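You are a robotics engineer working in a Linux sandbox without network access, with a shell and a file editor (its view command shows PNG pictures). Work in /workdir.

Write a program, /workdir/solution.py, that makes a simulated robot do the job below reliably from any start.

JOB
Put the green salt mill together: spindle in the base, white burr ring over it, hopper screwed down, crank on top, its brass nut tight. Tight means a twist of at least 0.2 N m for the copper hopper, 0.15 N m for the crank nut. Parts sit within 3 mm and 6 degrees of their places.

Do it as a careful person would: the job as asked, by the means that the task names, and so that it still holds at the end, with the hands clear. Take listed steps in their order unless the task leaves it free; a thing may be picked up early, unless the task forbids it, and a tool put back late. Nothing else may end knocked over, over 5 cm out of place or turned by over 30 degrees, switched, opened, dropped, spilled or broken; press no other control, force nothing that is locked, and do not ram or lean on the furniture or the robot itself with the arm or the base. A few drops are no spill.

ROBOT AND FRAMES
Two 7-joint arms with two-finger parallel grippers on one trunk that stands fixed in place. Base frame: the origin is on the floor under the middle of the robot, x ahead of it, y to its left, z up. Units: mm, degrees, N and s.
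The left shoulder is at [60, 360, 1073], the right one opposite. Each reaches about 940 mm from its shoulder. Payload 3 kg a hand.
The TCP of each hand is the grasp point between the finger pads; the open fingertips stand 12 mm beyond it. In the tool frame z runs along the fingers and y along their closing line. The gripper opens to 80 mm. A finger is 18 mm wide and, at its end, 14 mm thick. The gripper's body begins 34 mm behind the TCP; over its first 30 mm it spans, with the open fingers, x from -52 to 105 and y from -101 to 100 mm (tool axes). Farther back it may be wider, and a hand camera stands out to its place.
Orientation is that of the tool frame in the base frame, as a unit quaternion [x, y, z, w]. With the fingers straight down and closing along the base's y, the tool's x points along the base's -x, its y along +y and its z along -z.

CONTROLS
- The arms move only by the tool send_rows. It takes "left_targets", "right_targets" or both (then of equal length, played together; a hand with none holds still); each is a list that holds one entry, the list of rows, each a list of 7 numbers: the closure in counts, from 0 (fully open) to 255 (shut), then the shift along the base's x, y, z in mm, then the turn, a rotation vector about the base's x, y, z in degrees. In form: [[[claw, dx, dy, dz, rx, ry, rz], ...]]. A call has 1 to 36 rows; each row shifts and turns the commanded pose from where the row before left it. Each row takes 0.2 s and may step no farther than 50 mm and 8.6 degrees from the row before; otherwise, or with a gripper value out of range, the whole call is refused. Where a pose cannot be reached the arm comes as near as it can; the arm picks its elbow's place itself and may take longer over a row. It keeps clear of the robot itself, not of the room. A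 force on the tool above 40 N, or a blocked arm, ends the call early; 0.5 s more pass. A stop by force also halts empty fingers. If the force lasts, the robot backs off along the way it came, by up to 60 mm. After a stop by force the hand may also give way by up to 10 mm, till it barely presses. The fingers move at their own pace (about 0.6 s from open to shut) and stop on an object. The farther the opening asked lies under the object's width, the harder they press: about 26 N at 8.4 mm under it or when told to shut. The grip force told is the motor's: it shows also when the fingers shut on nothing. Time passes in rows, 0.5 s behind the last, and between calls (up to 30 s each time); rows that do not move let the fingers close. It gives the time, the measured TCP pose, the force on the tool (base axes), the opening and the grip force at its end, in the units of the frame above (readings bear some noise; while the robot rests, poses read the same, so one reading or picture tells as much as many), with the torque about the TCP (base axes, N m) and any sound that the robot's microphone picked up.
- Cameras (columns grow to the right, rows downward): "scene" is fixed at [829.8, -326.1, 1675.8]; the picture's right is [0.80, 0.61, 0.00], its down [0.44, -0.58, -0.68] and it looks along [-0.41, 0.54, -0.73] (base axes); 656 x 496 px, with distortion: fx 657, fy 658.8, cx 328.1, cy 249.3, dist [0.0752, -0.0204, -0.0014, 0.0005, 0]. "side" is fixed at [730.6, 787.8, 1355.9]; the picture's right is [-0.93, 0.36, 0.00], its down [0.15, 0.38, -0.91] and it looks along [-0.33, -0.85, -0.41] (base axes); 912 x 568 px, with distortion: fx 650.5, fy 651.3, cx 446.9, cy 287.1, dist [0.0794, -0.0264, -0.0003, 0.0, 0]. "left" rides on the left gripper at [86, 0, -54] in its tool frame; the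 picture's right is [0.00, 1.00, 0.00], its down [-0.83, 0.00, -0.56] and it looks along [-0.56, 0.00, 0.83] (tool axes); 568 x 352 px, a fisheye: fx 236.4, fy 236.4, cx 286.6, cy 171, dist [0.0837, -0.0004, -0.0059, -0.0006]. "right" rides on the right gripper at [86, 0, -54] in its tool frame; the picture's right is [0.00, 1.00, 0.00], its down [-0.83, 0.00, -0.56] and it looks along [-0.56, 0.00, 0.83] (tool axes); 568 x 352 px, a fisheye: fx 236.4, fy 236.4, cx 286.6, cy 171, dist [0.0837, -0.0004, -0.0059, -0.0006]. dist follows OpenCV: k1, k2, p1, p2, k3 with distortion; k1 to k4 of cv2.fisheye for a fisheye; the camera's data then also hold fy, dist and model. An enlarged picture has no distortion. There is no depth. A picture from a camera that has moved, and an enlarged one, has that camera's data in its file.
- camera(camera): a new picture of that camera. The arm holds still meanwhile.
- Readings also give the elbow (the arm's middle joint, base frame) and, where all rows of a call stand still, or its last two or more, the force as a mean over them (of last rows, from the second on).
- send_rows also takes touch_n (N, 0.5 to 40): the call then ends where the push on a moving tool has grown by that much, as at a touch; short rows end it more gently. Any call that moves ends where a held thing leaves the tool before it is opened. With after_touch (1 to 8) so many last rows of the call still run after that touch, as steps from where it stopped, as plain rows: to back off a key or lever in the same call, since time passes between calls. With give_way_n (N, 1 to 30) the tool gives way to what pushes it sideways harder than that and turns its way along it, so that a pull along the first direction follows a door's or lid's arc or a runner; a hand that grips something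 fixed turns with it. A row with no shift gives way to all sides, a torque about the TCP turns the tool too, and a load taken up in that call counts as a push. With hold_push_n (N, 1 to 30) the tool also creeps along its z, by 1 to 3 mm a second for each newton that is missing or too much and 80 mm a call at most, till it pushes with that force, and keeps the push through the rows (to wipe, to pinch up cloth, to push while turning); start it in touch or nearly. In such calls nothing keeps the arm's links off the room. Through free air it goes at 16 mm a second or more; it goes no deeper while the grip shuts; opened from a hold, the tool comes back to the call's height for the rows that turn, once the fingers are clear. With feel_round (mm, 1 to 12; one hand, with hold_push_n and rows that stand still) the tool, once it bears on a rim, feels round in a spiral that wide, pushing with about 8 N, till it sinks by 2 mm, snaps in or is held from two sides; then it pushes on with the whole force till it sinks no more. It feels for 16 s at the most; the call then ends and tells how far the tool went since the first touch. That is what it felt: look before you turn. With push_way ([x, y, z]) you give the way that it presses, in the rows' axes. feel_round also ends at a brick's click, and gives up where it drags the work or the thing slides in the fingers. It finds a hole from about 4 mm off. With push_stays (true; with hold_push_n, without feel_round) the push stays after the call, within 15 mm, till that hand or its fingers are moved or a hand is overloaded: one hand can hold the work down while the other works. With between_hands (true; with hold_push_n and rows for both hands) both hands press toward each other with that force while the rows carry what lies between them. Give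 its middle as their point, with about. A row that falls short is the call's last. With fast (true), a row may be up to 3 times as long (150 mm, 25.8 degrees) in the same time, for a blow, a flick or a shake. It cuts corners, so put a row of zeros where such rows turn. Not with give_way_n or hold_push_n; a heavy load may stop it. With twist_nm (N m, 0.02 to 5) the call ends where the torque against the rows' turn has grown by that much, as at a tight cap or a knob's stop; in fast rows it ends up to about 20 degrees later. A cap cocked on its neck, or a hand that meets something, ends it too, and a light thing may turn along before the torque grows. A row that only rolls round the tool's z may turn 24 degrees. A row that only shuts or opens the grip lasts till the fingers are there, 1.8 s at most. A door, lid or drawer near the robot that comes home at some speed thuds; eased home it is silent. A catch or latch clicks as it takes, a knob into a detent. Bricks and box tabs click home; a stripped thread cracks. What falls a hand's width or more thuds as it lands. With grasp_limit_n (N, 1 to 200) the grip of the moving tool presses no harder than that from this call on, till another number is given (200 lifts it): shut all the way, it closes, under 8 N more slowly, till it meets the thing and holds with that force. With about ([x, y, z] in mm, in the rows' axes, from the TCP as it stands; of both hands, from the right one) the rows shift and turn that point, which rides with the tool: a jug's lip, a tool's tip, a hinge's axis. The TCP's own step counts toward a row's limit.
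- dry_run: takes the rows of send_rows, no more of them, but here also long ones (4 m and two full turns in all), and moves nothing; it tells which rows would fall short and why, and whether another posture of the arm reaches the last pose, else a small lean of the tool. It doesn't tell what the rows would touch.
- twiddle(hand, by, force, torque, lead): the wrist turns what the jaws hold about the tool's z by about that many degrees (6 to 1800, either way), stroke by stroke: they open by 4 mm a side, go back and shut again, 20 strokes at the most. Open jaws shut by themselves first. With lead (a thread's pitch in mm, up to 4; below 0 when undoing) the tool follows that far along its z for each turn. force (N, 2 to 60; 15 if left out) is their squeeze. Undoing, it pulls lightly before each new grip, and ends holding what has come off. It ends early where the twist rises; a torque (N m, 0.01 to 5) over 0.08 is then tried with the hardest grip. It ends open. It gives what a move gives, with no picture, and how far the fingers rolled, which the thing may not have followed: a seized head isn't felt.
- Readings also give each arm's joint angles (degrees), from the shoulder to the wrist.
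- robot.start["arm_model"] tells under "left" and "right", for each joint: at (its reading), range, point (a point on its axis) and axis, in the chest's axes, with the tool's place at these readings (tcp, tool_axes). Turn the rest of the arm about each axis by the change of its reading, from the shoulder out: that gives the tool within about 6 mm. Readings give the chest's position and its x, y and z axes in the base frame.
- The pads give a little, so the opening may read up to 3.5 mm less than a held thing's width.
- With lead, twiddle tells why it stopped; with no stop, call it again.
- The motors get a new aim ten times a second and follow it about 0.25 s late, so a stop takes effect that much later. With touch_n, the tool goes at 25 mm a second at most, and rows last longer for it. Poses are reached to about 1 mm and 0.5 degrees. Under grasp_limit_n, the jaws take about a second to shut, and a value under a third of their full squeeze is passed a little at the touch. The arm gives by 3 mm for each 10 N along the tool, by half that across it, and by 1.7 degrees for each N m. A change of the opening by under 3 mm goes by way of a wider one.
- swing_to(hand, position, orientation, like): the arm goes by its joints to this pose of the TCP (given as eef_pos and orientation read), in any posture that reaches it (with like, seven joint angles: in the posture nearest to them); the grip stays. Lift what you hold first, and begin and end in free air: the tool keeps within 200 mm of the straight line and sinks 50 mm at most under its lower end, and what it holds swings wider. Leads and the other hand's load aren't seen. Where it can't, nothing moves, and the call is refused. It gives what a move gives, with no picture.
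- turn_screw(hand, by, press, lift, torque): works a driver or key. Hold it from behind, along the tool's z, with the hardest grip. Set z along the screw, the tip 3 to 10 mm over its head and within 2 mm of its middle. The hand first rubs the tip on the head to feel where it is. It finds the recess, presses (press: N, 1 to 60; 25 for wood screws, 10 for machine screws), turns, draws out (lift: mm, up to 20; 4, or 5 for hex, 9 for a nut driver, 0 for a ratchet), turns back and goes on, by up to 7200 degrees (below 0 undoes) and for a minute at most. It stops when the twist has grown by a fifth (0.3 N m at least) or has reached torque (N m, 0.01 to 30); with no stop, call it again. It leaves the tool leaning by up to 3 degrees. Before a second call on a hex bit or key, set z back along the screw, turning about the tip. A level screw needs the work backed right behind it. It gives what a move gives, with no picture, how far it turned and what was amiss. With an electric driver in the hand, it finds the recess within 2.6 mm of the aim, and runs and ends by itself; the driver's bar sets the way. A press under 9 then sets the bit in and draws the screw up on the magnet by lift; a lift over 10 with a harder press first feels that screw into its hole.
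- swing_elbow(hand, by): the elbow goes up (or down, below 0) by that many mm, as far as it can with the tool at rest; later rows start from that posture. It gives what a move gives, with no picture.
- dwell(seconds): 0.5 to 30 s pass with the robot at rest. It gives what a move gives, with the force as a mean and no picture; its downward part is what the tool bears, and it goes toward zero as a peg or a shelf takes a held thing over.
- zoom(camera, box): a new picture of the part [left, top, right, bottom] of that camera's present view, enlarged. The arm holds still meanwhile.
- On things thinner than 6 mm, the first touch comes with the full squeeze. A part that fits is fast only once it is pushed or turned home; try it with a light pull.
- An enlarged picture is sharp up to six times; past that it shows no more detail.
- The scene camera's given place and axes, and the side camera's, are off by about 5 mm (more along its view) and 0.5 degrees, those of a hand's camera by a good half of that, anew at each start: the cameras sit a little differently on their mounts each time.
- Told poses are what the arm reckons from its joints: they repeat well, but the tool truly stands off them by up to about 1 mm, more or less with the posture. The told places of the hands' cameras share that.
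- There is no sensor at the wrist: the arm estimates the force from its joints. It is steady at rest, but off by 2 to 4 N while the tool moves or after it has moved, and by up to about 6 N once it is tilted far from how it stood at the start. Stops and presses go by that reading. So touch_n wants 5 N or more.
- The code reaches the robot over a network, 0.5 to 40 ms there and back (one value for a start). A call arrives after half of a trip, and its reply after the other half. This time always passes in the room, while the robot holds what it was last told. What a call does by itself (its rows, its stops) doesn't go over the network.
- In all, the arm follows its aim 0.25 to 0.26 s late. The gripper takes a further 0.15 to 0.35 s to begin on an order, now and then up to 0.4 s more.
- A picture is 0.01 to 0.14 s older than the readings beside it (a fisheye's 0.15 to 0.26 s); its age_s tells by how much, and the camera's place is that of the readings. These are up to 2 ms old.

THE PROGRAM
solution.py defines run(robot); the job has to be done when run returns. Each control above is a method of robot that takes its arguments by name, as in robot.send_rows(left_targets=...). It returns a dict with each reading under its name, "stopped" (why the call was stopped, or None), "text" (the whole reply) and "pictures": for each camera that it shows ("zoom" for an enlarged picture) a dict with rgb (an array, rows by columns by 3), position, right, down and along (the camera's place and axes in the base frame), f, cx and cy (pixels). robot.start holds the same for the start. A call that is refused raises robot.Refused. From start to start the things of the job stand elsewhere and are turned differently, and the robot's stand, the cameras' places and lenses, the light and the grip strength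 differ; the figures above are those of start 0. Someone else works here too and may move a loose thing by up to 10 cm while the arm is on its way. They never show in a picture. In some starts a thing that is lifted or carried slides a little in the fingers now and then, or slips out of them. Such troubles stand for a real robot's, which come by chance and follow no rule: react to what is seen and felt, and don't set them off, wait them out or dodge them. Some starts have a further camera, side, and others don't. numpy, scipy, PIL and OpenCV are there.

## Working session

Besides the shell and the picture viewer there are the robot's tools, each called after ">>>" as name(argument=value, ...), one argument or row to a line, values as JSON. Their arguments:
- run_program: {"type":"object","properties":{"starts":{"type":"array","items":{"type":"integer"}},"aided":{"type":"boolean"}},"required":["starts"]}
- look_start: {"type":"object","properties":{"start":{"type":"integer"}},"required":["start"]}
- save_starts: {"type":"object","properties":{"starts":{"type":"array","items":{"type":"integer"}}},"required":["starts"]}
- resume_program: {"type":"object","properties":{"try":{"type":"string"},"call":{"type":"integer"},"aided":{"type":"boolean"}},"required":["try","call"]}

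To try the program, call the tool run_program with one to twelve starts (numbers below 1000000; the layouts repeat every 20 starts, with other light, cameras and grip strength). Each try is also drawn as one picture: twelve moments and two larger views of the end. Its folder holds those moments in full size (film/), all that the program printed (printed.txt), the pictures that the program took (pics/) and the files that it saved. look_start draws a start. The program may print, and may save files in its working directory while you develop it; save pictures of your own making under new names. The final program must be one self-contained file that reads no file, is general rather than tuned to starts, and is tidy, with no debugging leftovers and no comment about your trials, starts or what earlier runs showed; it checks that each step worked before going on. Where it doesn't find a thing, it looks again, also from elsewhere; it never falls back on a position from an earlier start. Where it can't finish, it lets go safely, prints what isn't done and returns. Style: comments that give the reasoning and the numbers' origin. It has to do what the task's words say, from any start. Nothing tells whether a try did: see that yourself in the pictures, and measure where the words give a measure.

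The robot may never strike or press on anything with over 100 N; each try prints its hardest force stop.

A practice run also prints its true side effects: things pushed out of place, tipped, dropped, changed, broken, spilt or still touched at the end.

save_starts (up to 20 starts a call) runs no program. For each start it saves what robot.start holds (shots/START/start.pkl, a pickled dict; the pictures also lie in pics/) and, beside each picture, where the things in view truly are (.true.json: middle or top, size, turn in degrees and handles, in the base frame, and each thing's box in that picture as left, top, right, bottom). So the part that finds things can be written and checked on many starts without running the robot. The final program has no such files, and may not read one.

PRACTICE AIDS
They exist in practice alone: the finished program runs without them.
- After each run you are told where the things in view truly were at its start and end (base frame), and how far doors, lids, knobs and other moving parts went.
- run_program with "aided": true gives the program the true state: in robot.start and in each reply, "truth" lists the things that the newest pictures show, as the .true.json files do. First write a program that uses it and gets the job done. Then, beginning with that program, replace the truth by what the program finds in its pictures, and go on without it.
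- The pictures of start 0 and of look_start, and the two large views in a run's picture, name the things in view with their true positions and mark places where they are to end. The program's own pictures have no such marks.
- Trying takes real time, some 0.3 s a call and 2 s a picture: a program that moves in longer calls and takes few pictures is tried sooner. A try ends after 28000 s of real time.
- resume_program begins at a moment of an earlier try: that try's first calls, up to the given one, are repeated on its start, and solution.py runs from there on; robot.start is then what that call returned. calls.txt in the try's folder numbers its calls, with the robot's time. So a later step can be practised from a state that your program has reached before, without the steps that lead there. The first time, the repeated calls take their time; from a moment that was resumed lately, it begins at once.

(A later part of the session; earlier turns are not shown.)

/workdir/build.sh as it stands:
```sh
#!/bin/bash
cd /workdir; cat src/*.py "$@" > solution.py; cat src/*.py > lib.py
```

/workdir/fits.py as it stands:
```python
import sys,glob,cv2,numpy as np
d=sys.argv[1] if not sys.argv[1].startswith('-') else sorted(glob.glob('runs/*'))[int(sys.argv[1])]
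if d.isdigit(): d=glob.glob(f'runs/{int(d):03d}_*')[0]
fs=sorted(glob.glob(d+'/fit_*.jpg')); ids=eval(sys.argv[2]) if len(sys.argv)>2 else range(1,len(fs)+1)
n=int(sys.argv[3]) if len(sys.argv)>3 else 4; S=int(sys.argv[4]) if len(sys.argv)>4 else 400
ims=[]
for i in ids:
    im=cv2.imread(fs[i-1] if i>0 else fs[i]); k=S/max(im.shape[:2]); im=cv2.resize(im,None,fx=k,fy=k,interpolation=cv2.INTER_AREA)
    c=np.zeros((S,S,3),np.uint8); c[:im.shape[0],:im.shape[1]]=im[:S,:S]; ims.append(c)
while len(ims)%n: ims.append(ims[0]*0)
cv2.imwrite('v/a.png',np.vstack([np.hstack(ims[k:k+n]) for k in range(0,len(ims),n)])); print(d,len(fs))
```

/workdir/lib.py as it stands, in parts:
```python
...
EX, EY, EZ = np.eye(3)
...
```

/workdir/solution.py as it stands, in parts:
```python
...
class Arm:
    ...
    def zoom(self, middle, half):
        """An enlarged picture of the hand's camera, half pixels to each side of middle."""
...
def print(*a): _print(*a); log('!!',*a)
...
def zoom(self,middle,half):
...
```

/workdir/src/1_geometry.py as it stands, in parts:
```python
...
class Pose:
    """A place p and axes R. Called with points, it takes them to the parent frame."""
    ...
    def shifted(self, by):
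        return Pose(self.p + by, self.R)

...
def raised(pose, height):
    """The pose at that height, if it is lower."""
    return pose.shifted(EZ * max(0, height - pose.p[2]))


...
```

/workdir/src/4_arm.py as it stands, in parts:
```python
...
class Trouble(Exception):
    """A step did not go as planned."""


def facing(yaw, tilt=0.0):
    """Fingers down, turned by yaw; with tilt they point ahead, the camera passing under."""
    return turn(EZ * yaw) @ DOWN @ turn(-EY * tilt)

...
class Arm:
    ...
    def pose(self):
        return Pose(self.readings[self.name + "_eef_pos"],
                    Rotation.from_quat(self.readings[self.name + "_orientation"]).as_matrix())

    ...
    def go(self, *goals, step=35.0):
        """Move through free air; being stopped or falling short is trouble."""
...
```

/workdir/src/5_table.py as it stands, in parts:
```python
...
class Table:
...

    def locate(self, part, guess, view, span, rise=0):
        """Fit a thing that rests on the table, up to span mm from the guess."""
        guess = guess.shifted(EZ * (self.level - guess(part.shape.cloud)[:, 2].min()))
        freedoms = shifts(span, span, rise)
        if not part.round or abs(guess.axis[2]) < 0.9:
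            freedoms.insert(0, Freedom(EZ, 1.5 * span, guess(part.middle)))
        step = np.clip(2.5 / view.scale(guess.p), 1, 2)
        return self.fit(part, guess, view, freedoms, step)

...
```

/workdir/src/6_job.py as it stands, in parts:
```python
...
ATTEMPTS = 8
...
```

```bash
cd /workdir && sed -n 1,300p src/6_job.py
```

```text
# ---------------------------------------------------------------------------
# The job
# ---------------------------------------------------------------------------

ATTEMPTS = 8
HOVER = 230         # TCP over the table when the hand is empty; the finished mill is 179 tall
# Where the hand looks from: x, y from the mill and the hand's yaw.
LOOKOUTS = ((-150, 0, 0), (0, 130, 0), (0, -130, 0), (-200, 200, 0), (-200, -200, 0),
            (60, 0, 0), (0, 200, -90), (0, -200, 90))


class Job:
    def __init__(self, robot):
        self.robot = robot
        readings = dict(robot.start)
        self.arms = [Arm(robot, name, readings) for name in ("left", "right")]
        self.table = Table()
        self.active = None      # the arm that is out over the table
        self.done = []

    # ----- getting about -----

    def other(self, arm):
        return self.arms[arm is self.arms[0]]

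    def stretch(self, arm, *points):
        return max(apart(arm.shoulder, point) for point in points)

    def safe_height(self, arm, *poses):
        """The TCP's height at which the hand and its load pass over all parts."""
        points = corners(BODY + fingers(80))
        if arm.part:
            points = np.vstack([points, arm.held(arm.part.shape.cloud)])
        hang = max(-(points @ pose.R[2]).min() for pose in poses)
        # While a tilted hand turns, the ends of its palm dip.
        dip = 100 * np.sin(np.radians(max(angle_between(pose.axis, -EZ) for pose in poses))) - 20
        height = self.table.cloud()[:, 2].max(initial=self.table.level + hopper.height) + 22
        height += max(hang, dip)
        return height if arm.part else max(height, self.table.level + HOVER)

    def rise(self, arm, height=None):
        height = height or self.safe_height(arm, arm.aim)
        if arm.aim.p[2] < height - 2:
            arm.go(raised(arm.aim, height), step=18)

    def park(self, arm):
        goal = Pose((330, 500 * arm.side, self.table.level + 310), DOWN)
        if np.linalg.norm(arm.aim.p - goal.p) > 20:
            self.rise(arm)
            arm.go(goal)

    def take_turn(self, arm):
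        if arm is not self.active:
            self.park(self.other(arm))
            self.active = arm

    def travel(self, arm, goal):
        """Up, across and gently down to the goal."""
        if apart(arm.aim.p, goal.p) > 10 or turn_between(arm.aim, goal) > 8:
            height = self.safe_height(arm, arm.aim, goal)
            self.rise(arm, height)
            arm.go(raised(goal, height), step=20 if arm.part else 35)
        if goal.p[2] > arm.aim.p[2] + 10:
            arm.go(goal, step=18)
        arm.creep(goal)

    # ----- finding things -----

    def missing(self):
        at_hand = [*self.table.places, *self.table.riders, *self.done, *(arm.part for arm in self.arms)]
        return [part for part in (self.table.mill, hopper, crank, ring, spindle, nut)
                if part not in at_hand]

    def find_base(self):
        """The table's height is unknown so far, so the arms look from as high as they start."""
        table = self.table
        views = [View(picture) for picture in self.robot.start["pictures"].values()]
        for view in sorted(views, key=lambda view: view.model != "fisheye"):
            if table.middle is None:
                table.spot_base(view)
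        for arm, x in itertools.product(self.arms, (550, 700, 400)):
            if table.middle is None:
                arm.go(Pose((x, 190 * arm.side, 1280), DOWN))
                arm.rest()
                for camera in (arm.name, "scene"):
                    table.spot_base(View(self.robot.camera(camera=camera)["pictures"][camera]))
        if table.middle is None:
            raise Trouble("the base is nowhere to be seen")
        for arm in self.arms:
            arm.calibrate()
        arm = self.go_to_lookout(*LOOKOUTS[0])
        guess = table.places.pop(table.mill)
        view = arm.look(guess(EZ * 30), 90)
        along = Freedom(guess.p - view.camera.p, 35)
        pose, score = table.fit(table.mill, guess, view, [along] + shifts(22, 22), 2.5)
        table.footing.clear()
        if score > table.mill.sure:
            table.note(table.mill, pose)

    def go_to_lookout(self, x, y, yaw):
        goal = Pose(self.table.middle + (x, y, 340), facing(yaw))
        for arm in sorted(self.arms, key=lambda arm: (not arm.part, self.stretch(arm, goal.p))):
            if self.stretch(arm, goal.p) < 800:
                self.take_turn(arm)
                if arm.can_reach(goal):
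                    self.travel(arm, goal)
                    return arm
        return None

    def search(self, arm, views):
        """Look in the views for all that is missing: standing first, then on its side."""
        for lying in (False, True):
            for part in self.missing():
                if lying and not part.lying:
                    continue
                for score, pose in self.table.candidates(part, views, part.lying if lying else 0)[:3]:
                    if score < 0.8 or lying:
                        view = arm.look(pose(part.middle), part.radius + 15)
                        pose, score = self.table.locate(part, pose, view, 5)
                    if score > part.sure + 0.05:
                        self.table.note(part, pose)
                        break

    def survey(self, needed):
        """Go from lookout to lookout until nothing is missing."""
        for lookout in LOOKOUTS:
            arm = self.missing() and self.go_to_lookout(*lookout)
            if arm:
                views = [arm.zoom(arm.fisheye.centre + (shift, -10), 100) for shift in (-72, 72)]
                self.search(arm, views)
        for part in (self.table.mill, needed):
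            if part in self.missing():
                raise Trouble(f"the {part.name} is nowhere to be seen")

    def look_round(self, arm, point):
        """Bring all within 170 mm up to date: someone may have moved things meanwhile."""
        view = arm.look(point, 170)
        self.table.review(view)
        self.search(arm, [view])
        return view

    # ----- picking up -----

    def grasps(self, part, pose):
        """Poses of the hand round the part, each with a cost for being unusual."""
        if abs(pose.axis[2]) < 0.5:
            ways = [(bearing(pose.axis) + back, 0) for back in (0, 180)]
        elif part is crank:
            # With its arm away from the camera, the camera sees the mill past it.
            ways = [(bearing(pose.R[:, 0]) + off, cost) for off, cost in
                    ((0, 0), (20, 3), (-20, 3), (180, 5), (160, 7), (200, 7))]
        else:
            ways = [(yaw, 0) for yaw in range(0, 360, 15)]
        # Only a hand tilted by 42 degrees passes the spindle and takes the ring right down.
        tilts = (-42, 0, -20, 20) if part is ring else (0, -15, 15, -30, 30)
        tips, floor = corners(fingers(part.width)), pose(part.shape.cloud)[:, 2].min()
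        for (yaw, cost), tilt, (rank, grip) in itertools.product(ways, tilts, enumerate(part.grips)):
            hand = Pose(pose(EZ * grip), facing(yaw, tilt)) @ Pose(-EZ * PAD_MIDDLE)
            lift = max(0, floor + 1.6 - hand(tips)[:, 2].min())
            yield hand.shifted(EZ * lift), cost + abs(tilt) / 4 + 1.5 * rank

    def plan_grasp(self, part, view=None):
        """The arm and pose with the most room round the hand; if possible, one that suits the mill."""
        table = self.table
        pose, others = table.pose_of(part), table.cloud(but=part)
        own, boxes = pose(part.shape.cloud), BODY + fingers(opening_for(part))
        rough = view and table.unexplained(view)
        plans = []
        for hand, cost in self.grasps(part, pose):
            room = min(gap(boxes, [hand.shifted(EZ * up) for up in range(0, 200, 20)], others),
                       2 * gap(BODY, [hand], own),
                       hand(corners(BODY))[:, 2].min() - table.level)
            if room > 2.5:
                cost += 90 / room
                if view:
                    cost += 60 * sum(table.clutter(view, rough, hand(points))
                                     for points in low_points(opening_for(part)))
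                if not self.landing(part, hand.inverse() @ pose, 0):
                    cost += 50
                for arm in self.arms:
                    roll = abs(arm.yaw_of(hand) - arm.easy_yaw(hand.p))
                    stretch = self.stretch(arm, wrist_of(hand), table.middle)
                    effort = (roll / 110) ** 3 + max(0, stretch - 550) / 40 + (arm is not self.active)
                    if view:
                        effort += min(turn_between(arm.aim, hand) / 30, 1.5)
                    if roll < 155 and self.stretch(arm, wrist_of(hand)) < 830:
                        plans.append((cost + effort, arm, hand))
        reachable = []
        for _, arm, hand in sorted(plans, key=lambda plan: plan[0])[:60]:
            self.take_turn(arm)
            if arm.can_reach(self.hover_for(hand), hand):
                if self.plan_placing(arm, part, hand.inverse() @ pose):
                    return arm, hand
                reachable.append((arm, hand))
                if len(reachable) > 12:
                    break
        if not reachable:
            raise Trouble(f"no hand gets at the {part.name}")
        self.take_turn(reachable[0][0])
        return reachable[0]

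    def hover_for(self, hand):
        """Above a grasp; a hand that points ahead would look past the part, so it hangs straight."""
        R = swing(hand.axis, -EZ) @ hand.R if hand.R[2, 0] < 0 else hand.R
        return Pose((*hand.p[:2], self.table.level + HOVER), R)

    def hover_over(self, part):
        """Come above the part, as often as it takes for the plan to suit what is seen there."""
        table = self.table
        for _ in range(4):
            self.survey(part)
            arm, hand = self.plan_grasp(part)
            arm.open_to(80)
            self.travel(arm, self.hover_for(hand))
            expected = table.places[part](part.middle)
            view = self.look_round(arm, expected)
            if not {part, table.mill} & {*self.missing()} and apart(table.places[part](part.middle), expected) < 30:
                return self.plan_grasp(part, view)
        raise Trouble(f"the {part.name} is never where it was seen")

    def pick(self, part):
        arm, hand = self.hover_over(part)
        pose = self.table.places[part]
        # The last look is from just above it, where the camera is most exact.
        self.travel(arm, raised(hand, pose(part.shape.cloud)[:, 2].max() + 35))
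        view = arm.look(pose(part.middle), part.radius + 8)
        seen, score = self.table.locate(part, pose, view, 6, rise=2.5)
        if score < part.sure:
            del self.table.places[part]
            raise Trouble(f"the {part.name} is no longer there")
        self.table.places[part] = seen
        self.take(arm, part, seen @ pose.inverse() @ hand)

    def take(self, arm, part, hand):
        pose = self.table.pose_of(part)
        arm.open_to(opening_for(part))
        above = raised(hand, pose(part.shape.cloud)[:, 2].max() + 18)
        arm.creep(above)
        arm.settle_at(above)
        if arm.feel_to(hand, force=7, step=4) > 4:
            raise Trouble(f"the hand met something beside the {part.name}")
        arm.shut()
        self.table.places.pop(part, None)
        self.table.riders.pop(part, None)
        if not arm.grips(part):
            raise Trouble(f"the fingers did not get hold of the {part.name}")
        arm.part, arm.held, arm.misses = part, arm.pose.inverse() @ pose, 0
        arm.creep(arm.aim.shifted(EZ * 15))

    # ----- putting down -----

    def landing(self, part, held, yaw, place=None):
        """The part's pose when it bears on the mill, or on a place of the table; None if the
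        hand has no room for that."""
        table = self.table
        pose = Pose(table.middle + EZ * part.lands if place is None else place, turn(EZ * yaw))
        tips = (pose @ held.inverse())(corners(fingers(part.width)))[:, 2].min() - table.level
        if place is None and part is ring:
            # The fingers stop at the pocket's rim; by then the ring must be well inside it.
            pose = pose.shifted(EZ * max(0, 69.5 - tips))
            if pose.p[2] > table.level + 66.5:
                return None
        hand = pose @ held.inverse()
        others = table.cloud(but=part)
        if place is None:
            others = others[np.hypot(*(others - table.middle)[:, :2].T) < 100 if yaw == 0 else slice(None)]
        room = min(gap(BODY, [hand.shifted(EZ * up) for up in range(0, 100, 20)], others),
                   hand(corners(BODY))[:, 2].min() - table.level - (0 if place is not None else 20))
        return (pose, room) if room > 1.5 and tips > -1 else None

    def plan_placing(self, arm, part, held, place=None):
        """How the part is best turned when it is put down, given its pose in the hand."""
        plans = []
        for yaw in range(1, 360, 15):
            hand = Pose(self.table.middle if place is None else place, turn(EZ * yaw)) @ held.inverse()
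            roll = abs(arm.yaw_of(hand) - arm.easy_yaw(hand.p))
            landing = roll < (120 if part is crank else 155) and self.landing(part, held, yaw, place)
            if landing:
                pose, room = landing
                cost = 30 / room + (roll / 70) ** 2
                if part is crank and nut in self.table.places:
                    # The knob must not stand over the hand's way to the nut.
                    cost += max(0, 220 - apart(pose(EX * KNOB_X), self.table.places[nut].p)) / 10
                plans.append((cost, pose))
        for _, pose in sorted(plans, key=lambda plan: plan[0])[:10]:
            if arm.can_reach(self.lookout_for(held, pose), pose @ held.inverse()):
                return pose
        return None

    def lookout_for(self, held, pose):
        """The hand's pose with the part clear above the mill and the camera able to see both."""
        cloud = self.table.cloud()
        top = cloud[np.hypot(*(cloud - self.table.middle)[:, :2].T) < 95, 2].max()
        hand = raised(pose, top + 22) @ held.inverse()
        return hand.shifted(-30 * hand.axis * (1, 1, 0))

    def see_held(self, arm):
        """A part may have slid or turned between the pads."""
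        part = arm.part
        view = arm.look((arm.pose @ arm.held)(part.middle), part.radius + 10)
```

```bash
cd /workdir && sed -n 300,600p src/6_job.py; cat dev2.py
```

```text
        view = arm.look((arm.pose @ arm.held)(part.middle), part.radius + 10)
        guess, axes, pads = view.tool @ arm.held, view.tool.R, view.tool(EZ * PAD_MIDDLE)
        view.blockers = view.hand[:1]
        freedoms = [Freedom(axes[:, 1], 20, pads)] + shifts(8, 0, 10, axes=axes)
        pose, _ = fit(part.shape, guess, [view], freedoms, 1.0)
        freedoms = [Freedom(axes[:, 1], 3, pads), Freedom(np.cross(pose.axis, axes[:, 1]), 1.5, pads)]
        if not part.round:
            freedoms.append(Freedom(pose.axis, 5, pose.p))
        pose, score = fit(part.shape, pose, [view], freedoms + shifts(1.5, 1, 1.5, axes=axes), 0.7)
        if score < part.sure:
            raise Trouble(f"the {part.name} cannot be made out in the hand")
        arm.held = view.tool.inverse() @ pose

    def see_mill(self, arm):
        """Measure the mill from close by; returns whether it is there."""
        table, mill = self.table, self.table.mill
        view = arm.look(table.middle + EZ * mill.height * 0.7, 75)
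        pose, score = table.locate(mill, table.places[mill], view, 6, rise=3)
        if score < mill.sure:
            del table.places[mill]
            self.look_round(arm, table.middle)
            return False
        table.note(mill, pose)
        return True

    def see_spindle_end(self, arm):
        guess = Pose(self.table.middle + EZ * spindle.seat)
        view = arm.look(guess(EZ * 106), 16)
        freedoms = [Freedom(EZ, 30, guess.p)] + shifts(2, 2, 0.5)
        pose, score = self.table.fit(spindle, guess, view, freedoms, 0.25, SPINDLE_END)
        if score < spindle.sure:
            raise Trouble("the spindle's end cannot be made out")
        return pose

    def line_up(self, arm):
        """Bring the held part over the mill; returns the pose in which it will land."""
        part, table, pose = arm.part, self.table, None
        for _ in range(6):
            if table.mill not in table.places:
                self.survey(table.mill)
                self.take_turn(arm)
            pose = pose or self.plan_placing(arm, part, arm.held)
            if not pose:
                arm.misses += 2
                raise Trouble(f"as it is held, the {part.name} cannot be brought to the mill")
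            self.travel(arm, self.lookout_for(arm.held, pose))
            self.see_held(arm)
            yaw, shift = bearing(pose.R[:, 0]), 0
            there = self.see_mill(arm)
            if there and part in (crank, nut):
                end = self.see_spindle_end(arm)
                shift = end.p - EZ * spindle.seat - table.middle
                if part is crank:
                    yaw += wrap(bearing(end.R[:, 0]) - yaw, 60)
            landing = there and self.landing(part, arm.held, yaw)
            pose = landing and landing[0].shifted(shift)
            # A large correction would bring errors of the arm's own with it: look again from there.
            better = pose and self.lookout_for(arm.held, pose)
            if pose and np.linalg.norm(better.p - arm.pose.p) < 7 and turn_between(better, arm.pose) < 8:
                return pose
        raise Trouble(f"the {part.name} cannot be lined up with the mill")

    def insert(self, arm):
        part = arm.part
        arm.misses += 1
        pose = self.line_up(arm)
        goal = pose @ arm.held.inverse()
        entry = goal.shifted(EZ * (self.table.level + part.entry - pose.p[2]))
        arm.creep(raised(entry, arm.aim.p[2]))
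        arm.creep(entry)
        arm.settle_at(entry)
        arm.feel_to(goal.shifted(-EZ * (0 if part is ring else 4)), force=6, step=1.5)
        arm.rest()
        high = arm.pose.p[2] - goal.p[2]
        if not arm.grips(part) or high > 2.2:
            raise Trouble(f"the {part.name} caught {high:.0f} mm above its place")
        arm.let_go()
        self.table.riders[part] = Pose(EZ * part.lands, pose.R)

    def put_down(self, arm):
        """Stand the held part on a bare spot with room round it, to take it anew or leave it."""
        part, table = arm.part, self.table
        others, tried = table.cloud(), []
        reach = np.hypot(*part.shape.cloud[:, :2].T).max()

        def cost(place):
            room = np.hypot(*(others - place)[:, :2].T).min(initial=110 + reach)
            return max(self.stretch(either, place) for either in self.arms) / 5 - room

        places = [a + share * (b - a) for a, b in itertools.combinations(table.footing, 2)
                  for share in np.linspace(0, 1, 5)]
        for place in sorted(places, key=cost):
            if len(tried) > 8 or any(apart(place, other) < 30 for other in tried):
                continue
            tried.append(place)
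            pose = self.plan_placing(arm, part, arm.held, place)
            if pose:
                hand = pose @ arm.held.inverse()
                self.travel(arm, raised(hand, self.safe_height(arm, hand)))
                view = arm.look(place, reach + 40)
                under = pose(part.shape.cloud * (1.4, 1.4, 0))
                if table.clutter(view, table.unexplained(view), under) < 0.03:
                    arm.feel_to(hand.shifted(EZ * 15))
                    if arm.feel_to(hand.shifted(-EZ * 12), force=6, step=2) < 24:
                        arm.let_go()
                        table.note(part, pose)
                        return
        raise Trouble(f"there is no place to put the {part.name} down")

    # ----- checking and tightening -----

    def see_rider(self, arm, part):
        """The pose, from the mill's middle, of a part that has been put on the mill."""
        table = self.table
        guess = table.pose_of(part)
        view = arm.look(guess(EZ * part.height * 0.6), part.radius + (45 if part is crank else 8))
        leans = [Freedom(way, 4, guess(EZ * 8)) for way in (EX, EY)]
        pose, _ = table.fit(part, guess, view, [Freedom(EZ, 180, guess.p)] if part is crank
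                            else shifts(0, 0, 9), 1.0 + (part is crank))
        if part is crank:
            leans = [Freedom(pose.R[:, 1], 9, pose.p), Freedom(pose.R[:, 0], 3, pose.p), Freedom(EZ, 4, pose.p)]
        pose, score = table.fit(part, pose, view, leans + shifts(0.8, 0.8, 1.5), 1)
        if score < part.sure:
            leans = [Freedom(way, 24, guess(part.middle * EZ)) for way in (EX, EY)]
            pose, score = table.fit(part, guess.shifted(EZ * 8), view, leans + shifts(4, 4, 10), part.radius / 11)
        if score < part.sure:
            del table.riders[part]
            raise Trouble(f"the {part.name} is not on the mill")
        table.riders[part] = Pose(-table.middle) @ pose
        return table.riders[part]

    def over_mill(self):
        """Bring an empty hand above the mill, which it measures; returns that arm."""
        for _ in range(4):
            self.survey(self.table.mill)
            arm = self.active
            if not arm or self.stretch(arm, self.table.middle) > 780:
                arm = min(self.arms, key=lambda arm: self.stretch(arm, self.table.middle))
            self.take_turn(arm)
            easy = arm.easy_yaw(self.table.middle)
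            yaw = np.clip(arm.yaw_of(arm.aim), easy - 130, easy + 130)
            self.travel(arm, Pose(self.table.middle + EZ * HOVER, facing(yaw)))
            if self.see_mill(arm):
                return arm
        raise Trouble("the mill is never where it was seen")

    def check_seat(self, part):
        """The job allows 3 mm and 6 degrees; the crank hangs that much until the nut is tight."""
        pose = self.see_rider(self.over_mill(), part)
        off, lean = np.linalg.norm(pose.p - EZ * part.seat), angle_between(pose.axis, EZ)
        if off > 2.5 or lean > (9 if part is crank else 5):
            self.lift_off(part)
            raise Trouble(f"the {part.name} sat {off:.1f} mm and {lean:.0f} degrees off")

    def lift_off(self, part):
        arm, hand = self.plan_grasp(part)
        self.travel(arm, raised(hand, self.table.level + HOVER))
        self.take(arm, part, hand)

    def screw_down(self, arm, part, grip, pitch, torque):
        """Turn the part until it stops on its seat; the TCP stays grip mm above its foot."""
        arm.open_to(opening_for(part))
        left = self.table.riders[part].p[2] - part.seat
        for _ in range(6):
            hand = Pose(self.table.pose_of(part).p + EZ * grip, facing(arm.yaw_of(arm.aim)))
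            arm.creep(hand)
            arm.settle_at(hand)
            reply = arm.call("twiddle", hand=arm.name, by=1080, force=15, torque=torque, lead=pitch)
            arm.aim, arm.closure = arm.pose, closure_for(arm.width)
            before, left = left, self.see_rider(arm, part).p[2] - part.seat
            if "torque asked for" in reply["text"] and left < 1.2:
                return
            if before - left < 0.7 and left > 1.2:
                break
        raise Trouble(f"the {part.name} stays {left:.1f} mm above its seat")

    def roll_tight(self, arm, part, degrees):
        """Turn on clockwise with the hardest grip, yielding after every 20 degrees or less."""
        yaw = arm.easy_yaw(arm.aim.p) + degrees / 2 if degrees > 30 else arm.yaw_of(arm.aim)
        arm.go(Pose(arm.aim.p, facing(yaw)))
        arm.shut()
        if not arm.grips(part):
            raise Trouble(f"the fingers did not get hold of the {part.name}")
        for turned in np.linspace(0, degrees, 2 + degrees // 21)[1:]:
            arm.move(Pose(arm.aim.p, facing(yaw - turned)), turn_step=min(7, degrees / 4))
            yield
        arm.open_to(opening_for(part))

    def tighten_hopper(self):
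        """The heavy base slips on the table only at 0.35 N m, which sets the torque."""
        arm = self.over_mill()
        self.see_rider(arm, hopper)
        # Gripping its top 15 mm keeps the palm off the spindle's tip.
        self.screw_down(arm, hopper, 70, 2.0, 0.3)
        list(self.roll_tight(arm, hopper, 12))

    def block_crank(self, arm):
        """Hold level fingers in the knob's way, or spindle and crank would turn with the nut."""
        middle = self.table.middle
        for off, opening in itertools.product((50, 40, 60, 30, 70), (0, 54)):
            # Straight from the shoulder the wrist would come too near it.
            way = bearing(arm.shoulder - middle) - arm.side * off
            stop = Pose(middle + 82 * heading(way) + EZ * 161, facing(way + 180, 90))
            way_in = [stop.shifted(out * heading(way)) for out in (0, 12, 24, 36, 48)]
            above = stop.shifted(80 * heading(way) + EZ * 75)
            if gap(fingers(opening), way_in, self.table.cloud()) > 5 and arm.can_reach(above, way_in[-1], stop):
                arm.open_to(opening)
                arm.go(above, way_in[-1], step=25)
                arm.creep(stop)
                arm.open_to(min(opening, 28))
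                return heading(way - 90)
        raise Trouble(f"the {arm.name} hand cannot reach the crank's knob")

    def unblock_crank(self, arm):
        if abs(arm.aim.axis[2]) < 0.1 and not arm.part:
            arm.open_to(arm.width + 20 * (arm.width > 10))
            arm.go(arm.aim.shifted(-70 * arm.aim.axis), step=15)
            self.park(arm)

    def tighten_nut(self):
        arm = self.over_mill()
        self.see_rider(arm, crank)
        self.see_rider(arm, nut)
        helper = self.other(arm)
        push = self.block_crank(helper)
        self.screw_down(arm, nut, 14, 1.0, 0.25)
        # The nut tightens over a further third of a turn, until the pads slip at about 0.27 N m.
        # The knob's push on the other hand tells the twist.
        pushes = []
        for _ in self.roll_tight(arm, nut, 240):
            pushes.append(helper.force @ push)
        arm.rest(2)
        twist = (np.sort(pushes)[-3:].mean() - helper.force @ push) * KNOB_X / 1000
        print(f"twist {twist:.2f}", np.round(np.array(pushes) - helper.force @ push, 1))
        self.unblock_crank(helper)

    # ----- the whole -----

    def recover(self):
        """After trouble: find out what the hands still hold, and take them up out of the way."""
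        for arm in self.arms:
            arm.aim = arm.pose
            if arm.part and not arm.grips(arm.part):
                if apart(arm.pose.p, self.table.middle) < 40:
                    self.table.riders[arm.part] = Pose(EZ * arm.part.lands)
                arm.part = None
            self.unblock_crank(arm)
            if not arm.part and arm.closure == SHUT:
                arm.open_to(arm.width + 14)
        for arm in self.arms:
            self.rise(arm)

    def mount(self, part):
        for _ in range(ATTEMPTS):
            try:
                if self.active.part and self.active.misses >= 2:
                    self.put_down(self.active)
                if part not in self.table.riders:
                    if not self.active.part:
                        self.pick(part)
                    self.insert(self.active)
                if part is hopper:
                    self.tighten_hopper()
                if part is nut:
                    self.tighten_nut()
                self.check_seat(part)
                if part in (ring, hopper):
                    self.table.fix(part)
                self.done.append(part)
                return
            except (Trouble, self.robot.Refused) as trouble:
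                print(f"{part.name}: {trouble}")
                self.recover()
        raise Trouble(f"the {part.name} could not be mounted")


def run(robot):
    job = Job(robot)
    try:
        job.find_base()
        for part in PARTS:
            job.mount(part)
        print("The mill is together.")
    except (Trouble, robot.Refused) as trouble:
        print(f"Gave up: {trouble}. Not done:", ", ".join(p.name for p in PARTS if p not in job.done))
    for arm in job.arms:
        job.park(arm)


# ======================= dev hooks =======================
import pickle, time
LOG=[]; TRUTH={}
def dev_draw(view,items,tag=''):
    im=(255*(view.rgb/255)**.7).astype(np.uint8)
    for (shape,pose),col in zip(items,[(255,0,0),(0,255,255),(255,0,255),(255,255,0)]*3):
        P,_=view.edges_of(shape,pose)
        for u in view.project(pose(P)): cv2.circle(im,tuple(np.round(u*16).astype(int).tolist()),12,col,-1,cv2.LINE_AA,4)
    cv2.putText(im,tag,(4,im.shape[0]-8),0,.55,(255,0,0),1)
    LOG.append(tag); cv2.imwrite(f'fit_{len(LOG):03d}.jpg',im[...,::-1])
def nm(shape):
    return next((k for k,v in globals().items() if v is shape),'MILL' if shape.bodies else 'pads')
def ps(p): return f"{np.round(p.p,1).tolist()} ax{np.round(np.degrees(np.arcsin(np.clip(p.axis[:2],-1,1))),1).tolist()}{' up' if p.axis[2]>.5 else ' down' if p.axis[2]<-.5 else ' side'} yaw{bearing(p.R[:,0]):.1f}"
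_LF=open('log.txt','w')
def log(*a): _LF.write(' '.join(map(str,a))+'\n'); _LF.flush()
_print=print
def print(*a): _print(*a); log('!!',*a)
import sys
_fit=fit
def fit(shape,guess,views,*a,**k):
    p,s=_fit(shape,guess,views,*a,**k); names=[sys._getframe(i).f_code.co_name for i in (1,2,3)]
    if 'candidates' in names or 'spot_base' in names: return p,s
    who=next(n for n in names if n not in('fit','locate'))
    log(f'    fit#{len(LOG)+1} {who} {nm(shape)} {ps(p)} s={s:.2f} moved {np.round(p.p-guess.p,1).tolist()}')
    dev_draw(views[-1],[(shape,p)],f'{len(LOG)+1} {who} {nm(shape)} {s:.2f}'); return p,s
_cand=Table.candidates
def candidates(self,part,views,tilt):
    t=time.process_time(); r=_cand(self,part,views,tilt); log(f'    cand {part.name} tilt {tilt}:',[(round(s,2),np.round(p.p[:2]).tolist()) for s,p in r[:4]],f'{time.process_time()-t:.1f}s'); return r
Table.candidates=candidates
_call=Arm.call
def call(self,control,**a):
    r=_call(self,control,**a)
    o={k:v for k,v in a.items() if not k.endswith('targets')}
    extra=[l for l in r['text'].split('\n') if not l.startswith(('left','right','chest','time_s'))]
    if r.get('stopped') or extra or (o and control!='dwell'):
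        log(f"    [{r.get('time_s')}] {self.name} {control} {o} -> {self.pose.p.tolist()} yaw {self.yaw_of(self.pose):.0f} tilt {angle_between(self.pose.axis,-EZ):.0f} w={self.width} gf={self.readings[self.name+'_grip_force']} F={self.force.tolist()} Tz={self.torque[2]} | {' / '.join(extra)[:260]}")
    return r
Arm.call=call
_zoom=Arm.zoom
def zoom(self,middle,half):
    rb=self.robot; z=rb.zoom
    class P:
        def __getattr__(s,n): return getattr(rb,n)
        def zoom(s,**k):
            r=z(**k); ch=[]
            for t in r.get('truth',[]):
                v=(t['centre'],t.get('tilt')); n=t['name'].split()[-1]
                if n in TRUTH and (np.abs(np.subtract(TRUTH[n][0],v[0])).max()>=1 or TRUTH[n][1]!=v[1]): ch.append((n,v[0],t.get('yaw'),v[1]))
                TRUTH[n]=v
            if ch: log('    truth',ch)
            return r
    self.robot=P()
    try: return _zoom(self,middle,half)
    finally: self.robot=rb
Arm.zoom=zoom
def _trace(name):
    f=getattr(Job,name)
    def g(self,*a,**k):
        log(f"[{self.arms[0].readings['time_s']} cpu {time.process_time():.0f}] {name}",*[x.name for x in a if hasattr(x,'name')]); r=f(self,*a,**k)
        if name=='plan_grasp': log('    ->',r[0].name,np.round(r[1].p,1).tolist(),f'yaw {r[0].yaw_of(r[1]):.0f} tilt {-np.degrees(np.arcsin(r[1].R[2,0])):.0f}')
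        if name=='see_held': log('    held',ps(a[0].held))
        return r
    setattr(Job,name,g)
for _n in 'mount pick plan_grasp insert see_held check_seat screw_down block_crank recover go_to_lookout put_down'.split():
    if hasattr(Job,_n): _trace(_n)
```

```bash
cd /workdir && ls runs | tail -8; d=$(ls -d runs/029*); ls $d | grep -v fit_ ; grep -n "mount crank" $d/log.txt; awk '/mount crank/{f=1} f' $d/log.txt | grep -v "cand\|search" | head -40 | cut -c1-330
```

```text
025_start16
025_start17
025_start18
025_start19
026_start0
027_start0
028_start0
029_start0
calls.txt
film
film.png
log.txt
pics
printed.txt
solution.py
125:[323.3 cpu 36] mount crank
[323.3 cpu 36] mount crank
[323.3 cpu 36] pick crank
[323.3 cpu 36] plan_grasp crank
    -> left [434.0, 218.9, 930.4] yaw -68 tilt -0
    fit#45 review CRANK [434.0, 217.3, 917.6] ax[0.0, 0.0] up yaw-88.5 s=0.88 moved [-0.0, -1.6, 0.0]
    fit#46 review MILL [525.6, 154.3, 917.6] ax[0.0, 0.0] up yaw0.0 s=0.80 moved [0.5, -0.4, 0.0]
[329.6 cpu 37] plan_grasp crank
    -> left [434.0, 217.3, 931.2] yaw -68 tilt -0
    [338.0] left send_rows {'touch_n': 10} -> [434.4, 219.0, 991.4] yaw -69 tilt 0 w=79.5 gf=0.1 F=[-1.1, -0.5, 2.3] Tz=0.15 | 
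    fit#47 pick CRANK [434.9, 216.7, 917.2] ax[0.0, 0.0] up yaw-88.4 s=0.86 moved [0.9, -0.6, -0.3]
    [343.1] left send_rows {'touch_n': 10} -> [434.9, 218.6, 973.4] yaw -69 tilt 0 w=38.2 gf=0.0 F=[-1.2, -1.6, 1.8] Tz=0.17 | 
    [349.6] left send_rows {'touch_n': 7} -> [435.1, 216.4, 930.7] yaw -68 tilt 0 w=38.2 gf=0.1 F=[-1.0, -0.3, 1.4] Tz=0.09 | 
    [351.1] left send_rows {'grasp_limit_n': 200} -> [435.2, 216.4, 930.7] yaw -68 tilt 0 w=20.5 gf=25.5 F=[-0.7, -1.1, 1.3] Tz=0.05 | 
    [352.2] left send_rows {'touch_n': 10} -> [434.7, 216.8, 945.0] yaw -68 tilt 0 w=20.5 gf=26.3 F=[-0.8, -1.4, -2.5] Tz=0.14 | 
[352.2 cpu 38] insert left
    [354.6] left send_rows {} -> [434.4, 216.7, 1072.4] yaw -68 tilt 0 w=0.0 gf=19.9 F=[-1.9, 0.5, 0.4] Tz=0.1 | heard: thud, thud, thud / stopped in row 10 (left hand): the held thing left the tool; the commanded pose is now the measured one
!! crank: the left arm was stopped: stopped in row 10 (left hand): the held thing left the tool; the commanded pose is now the measured one
[354.6 cpu 38] recover
[357.9 cpu 38] pick crank
[357.9 cpu 38] go_to_lookout
    truth [('crank', [242.0, -62.0, 19.0], 67.0, 0)]
[361.9 cpu 46] go_to_lookout
[373.1 cpu 56] go_to_lookout
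[387.2 cpu 65] go_to_lookout
[400.8 cpu 72] go_to_lookout
[415.1 cpu 80] go_to_lookout
[431.1 cpu 88] go_to_lookout
[443.9 cpu 98] go_to_lookout
!! crank: the crank is nowhere to be seen
[462.1 cpu 106] recover
[462.1 cpu 106] pick crank
[462.1 cpu 106] go_to_lookout
[478.5 cpu 113] go_to_lookout
[489.0 cpu 123] go_to_lookout
[502.6 cpu 130] go_to_lookout
[515.1 cpu 136] go_to_lookout
[528.0 cpu 143] go_to_lookout
[543.2 cpu 151] go_to_lookout
[555.4 cpu 160] go_to_lookout
!! crank: the crank is nowhere to be seen
```

```bash
cd /workdir && d=runs/029_start0; ls $d/film; grep -n "" $d/calls.txt | sed -n '150,200p' | cut -c1-150; python3 fits.py 29 45,46,47 3 500
```

```text
00_0s.png
01_43s.png
02_69s.png
03_111s.png
04_163s.png
05_207s.png
06_369s.png
07_477s.png
08_665s.png
09_920s.png
10_1024s.png
11_1142s.png
150:150 284.2 s dwell
151:151 284.2 s zoom
152:152 285.8 s send_rows
153:153 287.1 s dwell
154:154 312.3 s twiddle
155:155 313.6 s dwell
156:156 313.6 s zoom
157:157 315.5 s send_rows
158:158 317.0 s send_rows
159:159 318.5 s send_rows
160:160 319.9 s send_rows
161:161 322.0 s send_rows
162:162 323.3 s dwell
163:163 323.3 s zoom
164:164 323.9 s zoom
165:165 325.0 s dry_run
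166:166 325.0 s dry_run
167:167 326.3 s send_rows
168:168 328.2 s send_rows
169:169 329.6 s dwell
170:170 329.6 s zoom
171:171 331.0 s dry_run
172:172 331.1 s dry_run
173:173 338.0 s send_rows
174:174 339.3 s dwell
175:175 339.3 s zoom
176:176 341.8 s send_rows
177:177 343.1 s send_rows
178:178 344.4 s dwell
179:179 345.6 s send_rows
180:180 346.9 s dwell
181:181 349.6 s send_rows
182:182 351.1 s send_rows
183:183 352.2 s send_rows
184:184 352.2 s dry_run
185:185 354.6 s send_rows
186:186 356.0 s send_rows
187:187 357.9 s send_rows
188:188 357.9 s dry_run
189:189 360.6 s send_rows
190:190 361.9 s dwell
191:191 361.9 s zoom
192:192 362.0 s zoom
193:193 369.4 s zoom
194:194 369.7 s dry_run
195:195 371.8 s send_rows
196:196 373.1 s dwell
197:197 373.1 s zoom
198:198 373.2 s zoom
199:199 382.4 s zoom
200:200 382.8 s zoom
runs/029_start0 120
```

```bash
cd /workdir && cat > exp30.py <<'EOF'
import numpy as np, cv2
def run(robot):
    n=[0]
    def snap(tag):
        r=robot.dwell(seconds=0.6)
        z=robot.zoom(camera='left',box=[170,20,400,250])
        t=[t for t in z.get('truth',[]) if 'crank' in t['name'] and 'nut' not in t['name']]
        print(tag,r['time_s'],r['left_eef_pos'],r['left_width'],r['left_grip_force'],r['left_wrist_force'],r['left_ft_torque'],[(x['centre'],x.get('tilt'),x.get('yaw')) for x in t])
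        n[0]+=1; cv2.imwrite(f'fit_{n[0]:03d}.jpg',z['pictures']['zoom']['rgb'][...,::-1])
        s=robot.zoom(camera='scene',box=[230,130,350,250])
    snap('a'); robot.dwell(seconds=3); snap('b')
    for k in range(7):
        r=robot.send_rows(left_targets=[[[255,0,0,10,0,0,0]]*2])
        print(r['stopped']); snap(k)
        if r['stopped']: break
EOF
cp exp30.py solution.py
```

```text
(no output)
```

>>> resume_program(
  try="029_start0",
  call=183,
  aided=true,
)

```text
start 0: the program ran to its end; ended at 366 s after 23 calls; force stops 0; side effects: none; picture: runs/030_start0/film.png
truly, at the start (base frame, mm): salt mill base middle [527.0, 154.0, 953.0], turned -92.0 degrees; burr spindle middle [494.0, 262.0, 976.0], turned -29.0 degrees; burr ring middle [514.0, 5.0, 929.0], turned 69.0 degrees; mill crank middle [436.0, 176.0, 937.0], turned -89.0 degrees; copper hopper middle [589.0, 11.0, 955.0], turned 10.0 degrees; crank nut middle [603.0, 340.0, 926.0], turned -10.0 degrees; spindle block middle [597.0, 275.0, 928.0], turned -90.0 degrees
truly, at the end (base frame, mm): salt mill base middle [526.0, 154.0, 953.0], turned -99.0 degrees; burr spindle middle [525.0, 154.0, 1018.0], turned -48.0 degrees; burr ring middle [525.0, 154.0, 985.0], turned 146.0 degrees; mill crank middle [430.0, 197.0, 937.0], turned -95.0 degrees; copper hopper middle [526.0, 154.0, 1015.0], turned -58.0 degrees; crank nut middle [603.0, 340.0, 926.0], turned -10.0 degrees; spindle block middle [597.0, 275.0, 928.0], turned -90.0 degrees; end drawer middle [625.0, 178.0, 770.0], slid to 0.0 (shut 0.0, open 400.0); dinner plate middle [795.0, 130.0, 930.0], turned -90.0 degrees
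truly, parts that move: end drawer slides from 0 (shut) to 400 (open) mm: 0 at the start, 0 to 0 on the way, 0 at the end
a 353.3 [434.7, 216.7, 944.9] 20.5 25.7 [-1.1, -0.7, -2.1] [0.16, -0.03, 0.17] [([434.0, 176.0, 951.0], 0, -91.0)]
b 358.0 [434.7, 216.7, 944.9] 20.5 26.1 [-1.3, 0.3, -1.4] [0.06, -0.06, 0.17] [([434.0, 176.0, 951.0], 0, -91.0)]
None
0 360.1 [434.4, 217.0, 965.5] 20.5 25.6 [-1.6, -0.8, -1.5] [0.06, -0.18, 0.06] [([433.0, 176.0, 972.0], 0, -91.0)]
None
1 362.2 [434.6, 216.7, 985.5] 20.5 25.9 [-0.7, -1.2, -1.3] [0.12, 0.15, 0.14] [([433.0, 176.0, 992.0], 0, -91.0)]
None
2 364.3 [434.5, 216.5, 1004.7] 0.0 19.5 [-0.3, -1.0, -0.9] [0.2, 0.07, 0.19] [([430.0, 197.0, 937.0], 0, -95.0)]
stopped in row 1 (left hand): the held thing left the tool; the commanded pose is now the measured one
3 366.1 [434.5, 216.6, 1004.7] 0.0 19.4 [-0.5, 0.1, 0.8] [0.02, 0.16, 0.03] [([430.0, 197.0, 937.0], 0, -95.0)]
```

```bash
cd /workdir && python3 fits.py 30 1,3,4,5 4 400
```

```text
runs/030_start0 6
```

View /workdir/v/a.png

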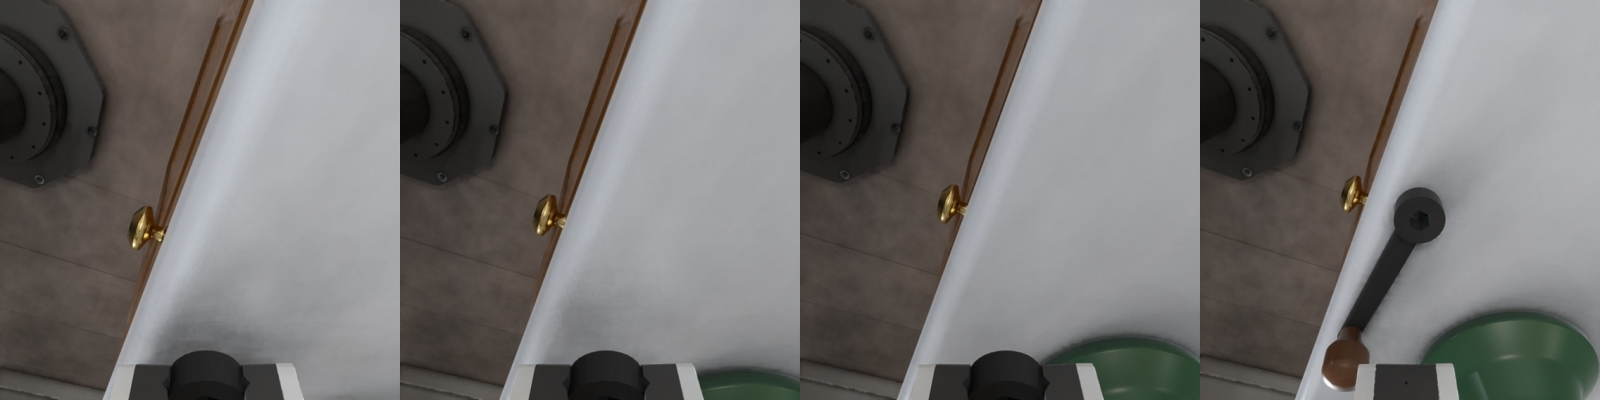

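```bash
cd /workdir && cat > exp30.py <<'EOF'
import numpy as np, cv2
def run(robot):
    n=[0]
    def snap(tag):
        r=robot.dwell(seconds=0.6)
        z=robot.zoom(camera='left',box=[170,100,400,330])
        t=[t for t in z.get('truth',[]) if 'crank' in t['name'] and 'nut' not in t['name']]
        print(tag,r['time_s'],r['left_eef_pos'],r['left_width'],r['left_grip_force'],r['left_wrist_force'],[(x['centre'],x.get('tilt'),x.get('yaw')) for x in t])
        n[0]+=1; cv2.imwrite(f'fit_{n[0]:03d}.jpg',z['pictures']['zoom']['rgb'][...,::-1])
    robot.send_rows(left_targets=[[[134,0,0,0,0,0,-5.1]]*4+[[134,0,0,0,0,0,0]]])
    snap('o')
    robot.send_rows(left_targets=[[[255,0,0,0,0,0,0]]*3],grasp_limit_n=200)
    snap('a')
    for k in range(12):
        r=robot.send_rows(left_targets=[[[255,0,0,5,0,0,0]]*(2 if k<9 else 8)])
        print(r['stopped']); snap(k)
        if r['stopped']: break
EOF
cp exp30.py solution.py
```

```text
(no output)
```

>>> resume_program(
  try="029_start0",
  call=181,
  aided=true,
)

```text
start 0: the program ran to its end; ended at 369 s after 27 calls; force stops 0; side effects: none; picture: runs/031_start0/film.png
truly, at the start (base frame, mm): salt mill base middle [527.0, 154.0, 953.0], turned -92.0 degrees; burr spindle middle [494.0, 262.0, 976.0], turned -29.0 degrees; burr ring middle [514.0, 5.0, 929.0], turned 69.0 degrees; mill crank middle [436.0, 176.0, 937.0], turned -89.0 degrees; copper hopper middle [589.0, 11.0, 955.0], turned 10.0 degrees; crank nut middle [603.0, 340.0, 926.0], turned -10.0 degrees; spindle block middle [597.0, 275.0, 928.0], turned -90.0 degrees
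truly, at the end (base frame, mm): salt mill base middle [526.0, 154.0, 953.0], turned -99.0 degrees; burr spindle middle [525.0, 154.0, 1018.0], turned -48.0 degrees; burr ring middle [525.0, 154.0, 985.0], turned 146.0 degrees; mill crank middle [434.0, 189.0, 937.0], turned -86.0 degrees; copper hopper middle [526.0, 154.0, 1015.0], turned -58.0 degrees; crank nut middle [603.0, 340.0, 926.0], turned -10.0 degrees; spindle block middle [597.0, 275.0, 928.0], turned -90.0 degrees; end drawer middle [625.0, 178.0, 770.0], slid to 0.0 (shut 0.0, open 400.0); dinner plate middle [795.0, 130.0, 930.0], turned -90.0 degrees
truly, parts that move: end drawer slides from 0 (shut) to 400 (open) mm: 0 at the start, 0 to 0 on the way, 0 at the end
o 352.2 [435.2, 216.4, 930.7] 38.2 0.1 [-0.6, -1.1, 2.0] [([436.0, 176.0, 937.0], 0, -89.0)]
a 354.9 [435.2, 216.4, 930.6] 22.0 26.2 [-0.9, -0.4, 2.1] [([436.0, 176.0, 937.0], 0, -89.0)]
None
0 356.9 [434.7, 216.6, 940.2] 22.0 25.5 [-1.0, 0.2, -2.1] [([435.0, 176.0, 947.0], 0, -89.0)]
None
1 359.0 [434.4, 216.9, 949.9] 22.0 25.7 [-1.1, -0.1, -0.9] [([435.0, 177.0, 956.0], 0, -89.0)]
None
2 361.1 [434.6, 216.5, 960.0] 22.0 26.6 [-0.8, -0.9, -1.1] [([436.0, 176.0, 966.0], 0, -89.0)]
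None
3 363.1 [434.5, 216.7, 970.1] 22.0 25.8 [-0.5, -1.1, -1.6] [([435.0, 176.0, 976.0], 0, -89.0)]
None
4 365.2 [434.9, 216.3, 980.4] 22.0 25.9 [-0.9, 0.0, -1.5] [([436.0, 176.0, 987.0], 0, -89.0)]
None
5 367.2 [434.7, 216.6, 990.3] 0.0 19.7 [-0.5, -0.2, -1.6] [([434.0, 189.0, 937.0], 0, -86.0)]
stopped in row 1 (left hand): the held thing left the tool; the commanded pose is now the measured one
6 369.1 [434.7, 216.6, 990.3] 0.0 19.0 [-0.3, -1.0, -0.2] [([434.0, 189.0, 937.0], 0, -86.0)]
```

```bash
cd /workdir
python3 - <<'EOF'
import re
p='src/6_job.py'; s=open(p).read()
s=s.replace('''        if arm.aim.p[2] < height - 2:
            arm.go(raised(arm.aim, height), step=18)
''','''        if arm.aim.p[2] < height - 2:
            arm.go(raised(arm.aim, height), step=5 if arm.part else 18)
''')
s=s.replace("((0, 0), (20, 3), (-20, 3), (180, 5), (160, 7), (200, 7))]","((0, 0), (20, 7), (-20, 7), (180, 5), (160, 12), (200, 12))]")
s=s.replace('''                raise Trouble(f"the {part.name} is nowhere to be seen")
''','''                raise Lost(f"the {part.name} is nowhere to be seen")
''')
s=s.replace('''                    self.table.riders[arm.part] = Pose(EZ * arm.part.lands)
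                arm.part = None
''','''                    self.table.riders[arm.part] = Pose(EZ * arm.part.lands)
                else:
                    self.table.places[arm.part] = self.table.dropped(arm.part, arm.pose @ arm.held)
                arm.part = None
''')
s=s.replace('''        for _ in range(ATTEMPTS):
            try:
''','''        attempts = ATTEMPTS
        while attempts > 0:
            try:
''')
s=s.replace('''                print(f"{part.name}: {trouble}")
''','''                print(f"{part.name}: {trouble}")
                attempts -= ATTEMPTS // 2 if isinstance(trouble, Lost) else 1
''')
open(p,'w').write(s)
p='src/4_arm.py'; s=open(p).read()
s=s.replace('''    """A step did not go as planned."""
''','''    """A step did not go as planned."""


class Lost(Trouble):
    """A thing was not seen from any lookout."""
''')
open(p,'w').write(s)
p='src/5_table.py'; s=open(p).read()
s=s.replace('''        guess = guess.shifted(EZ * (self.level - guess(part.shape.cloud)[:, 2].min()))
''','''        guess = self.dropped(part, guess)
''')
s=s.replace('''    def locate(self''','''    def dropped(self, part, pose):
        """The pose straight down on the table."""
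        return pose.shifted(EZ * (self.level - pose(part.shape.cloud)[:, 2].min()))

    def locate(self''')
open(p,'w').write(s)
EOF
./build.sh dev2.py
```

```text
(no output)
```

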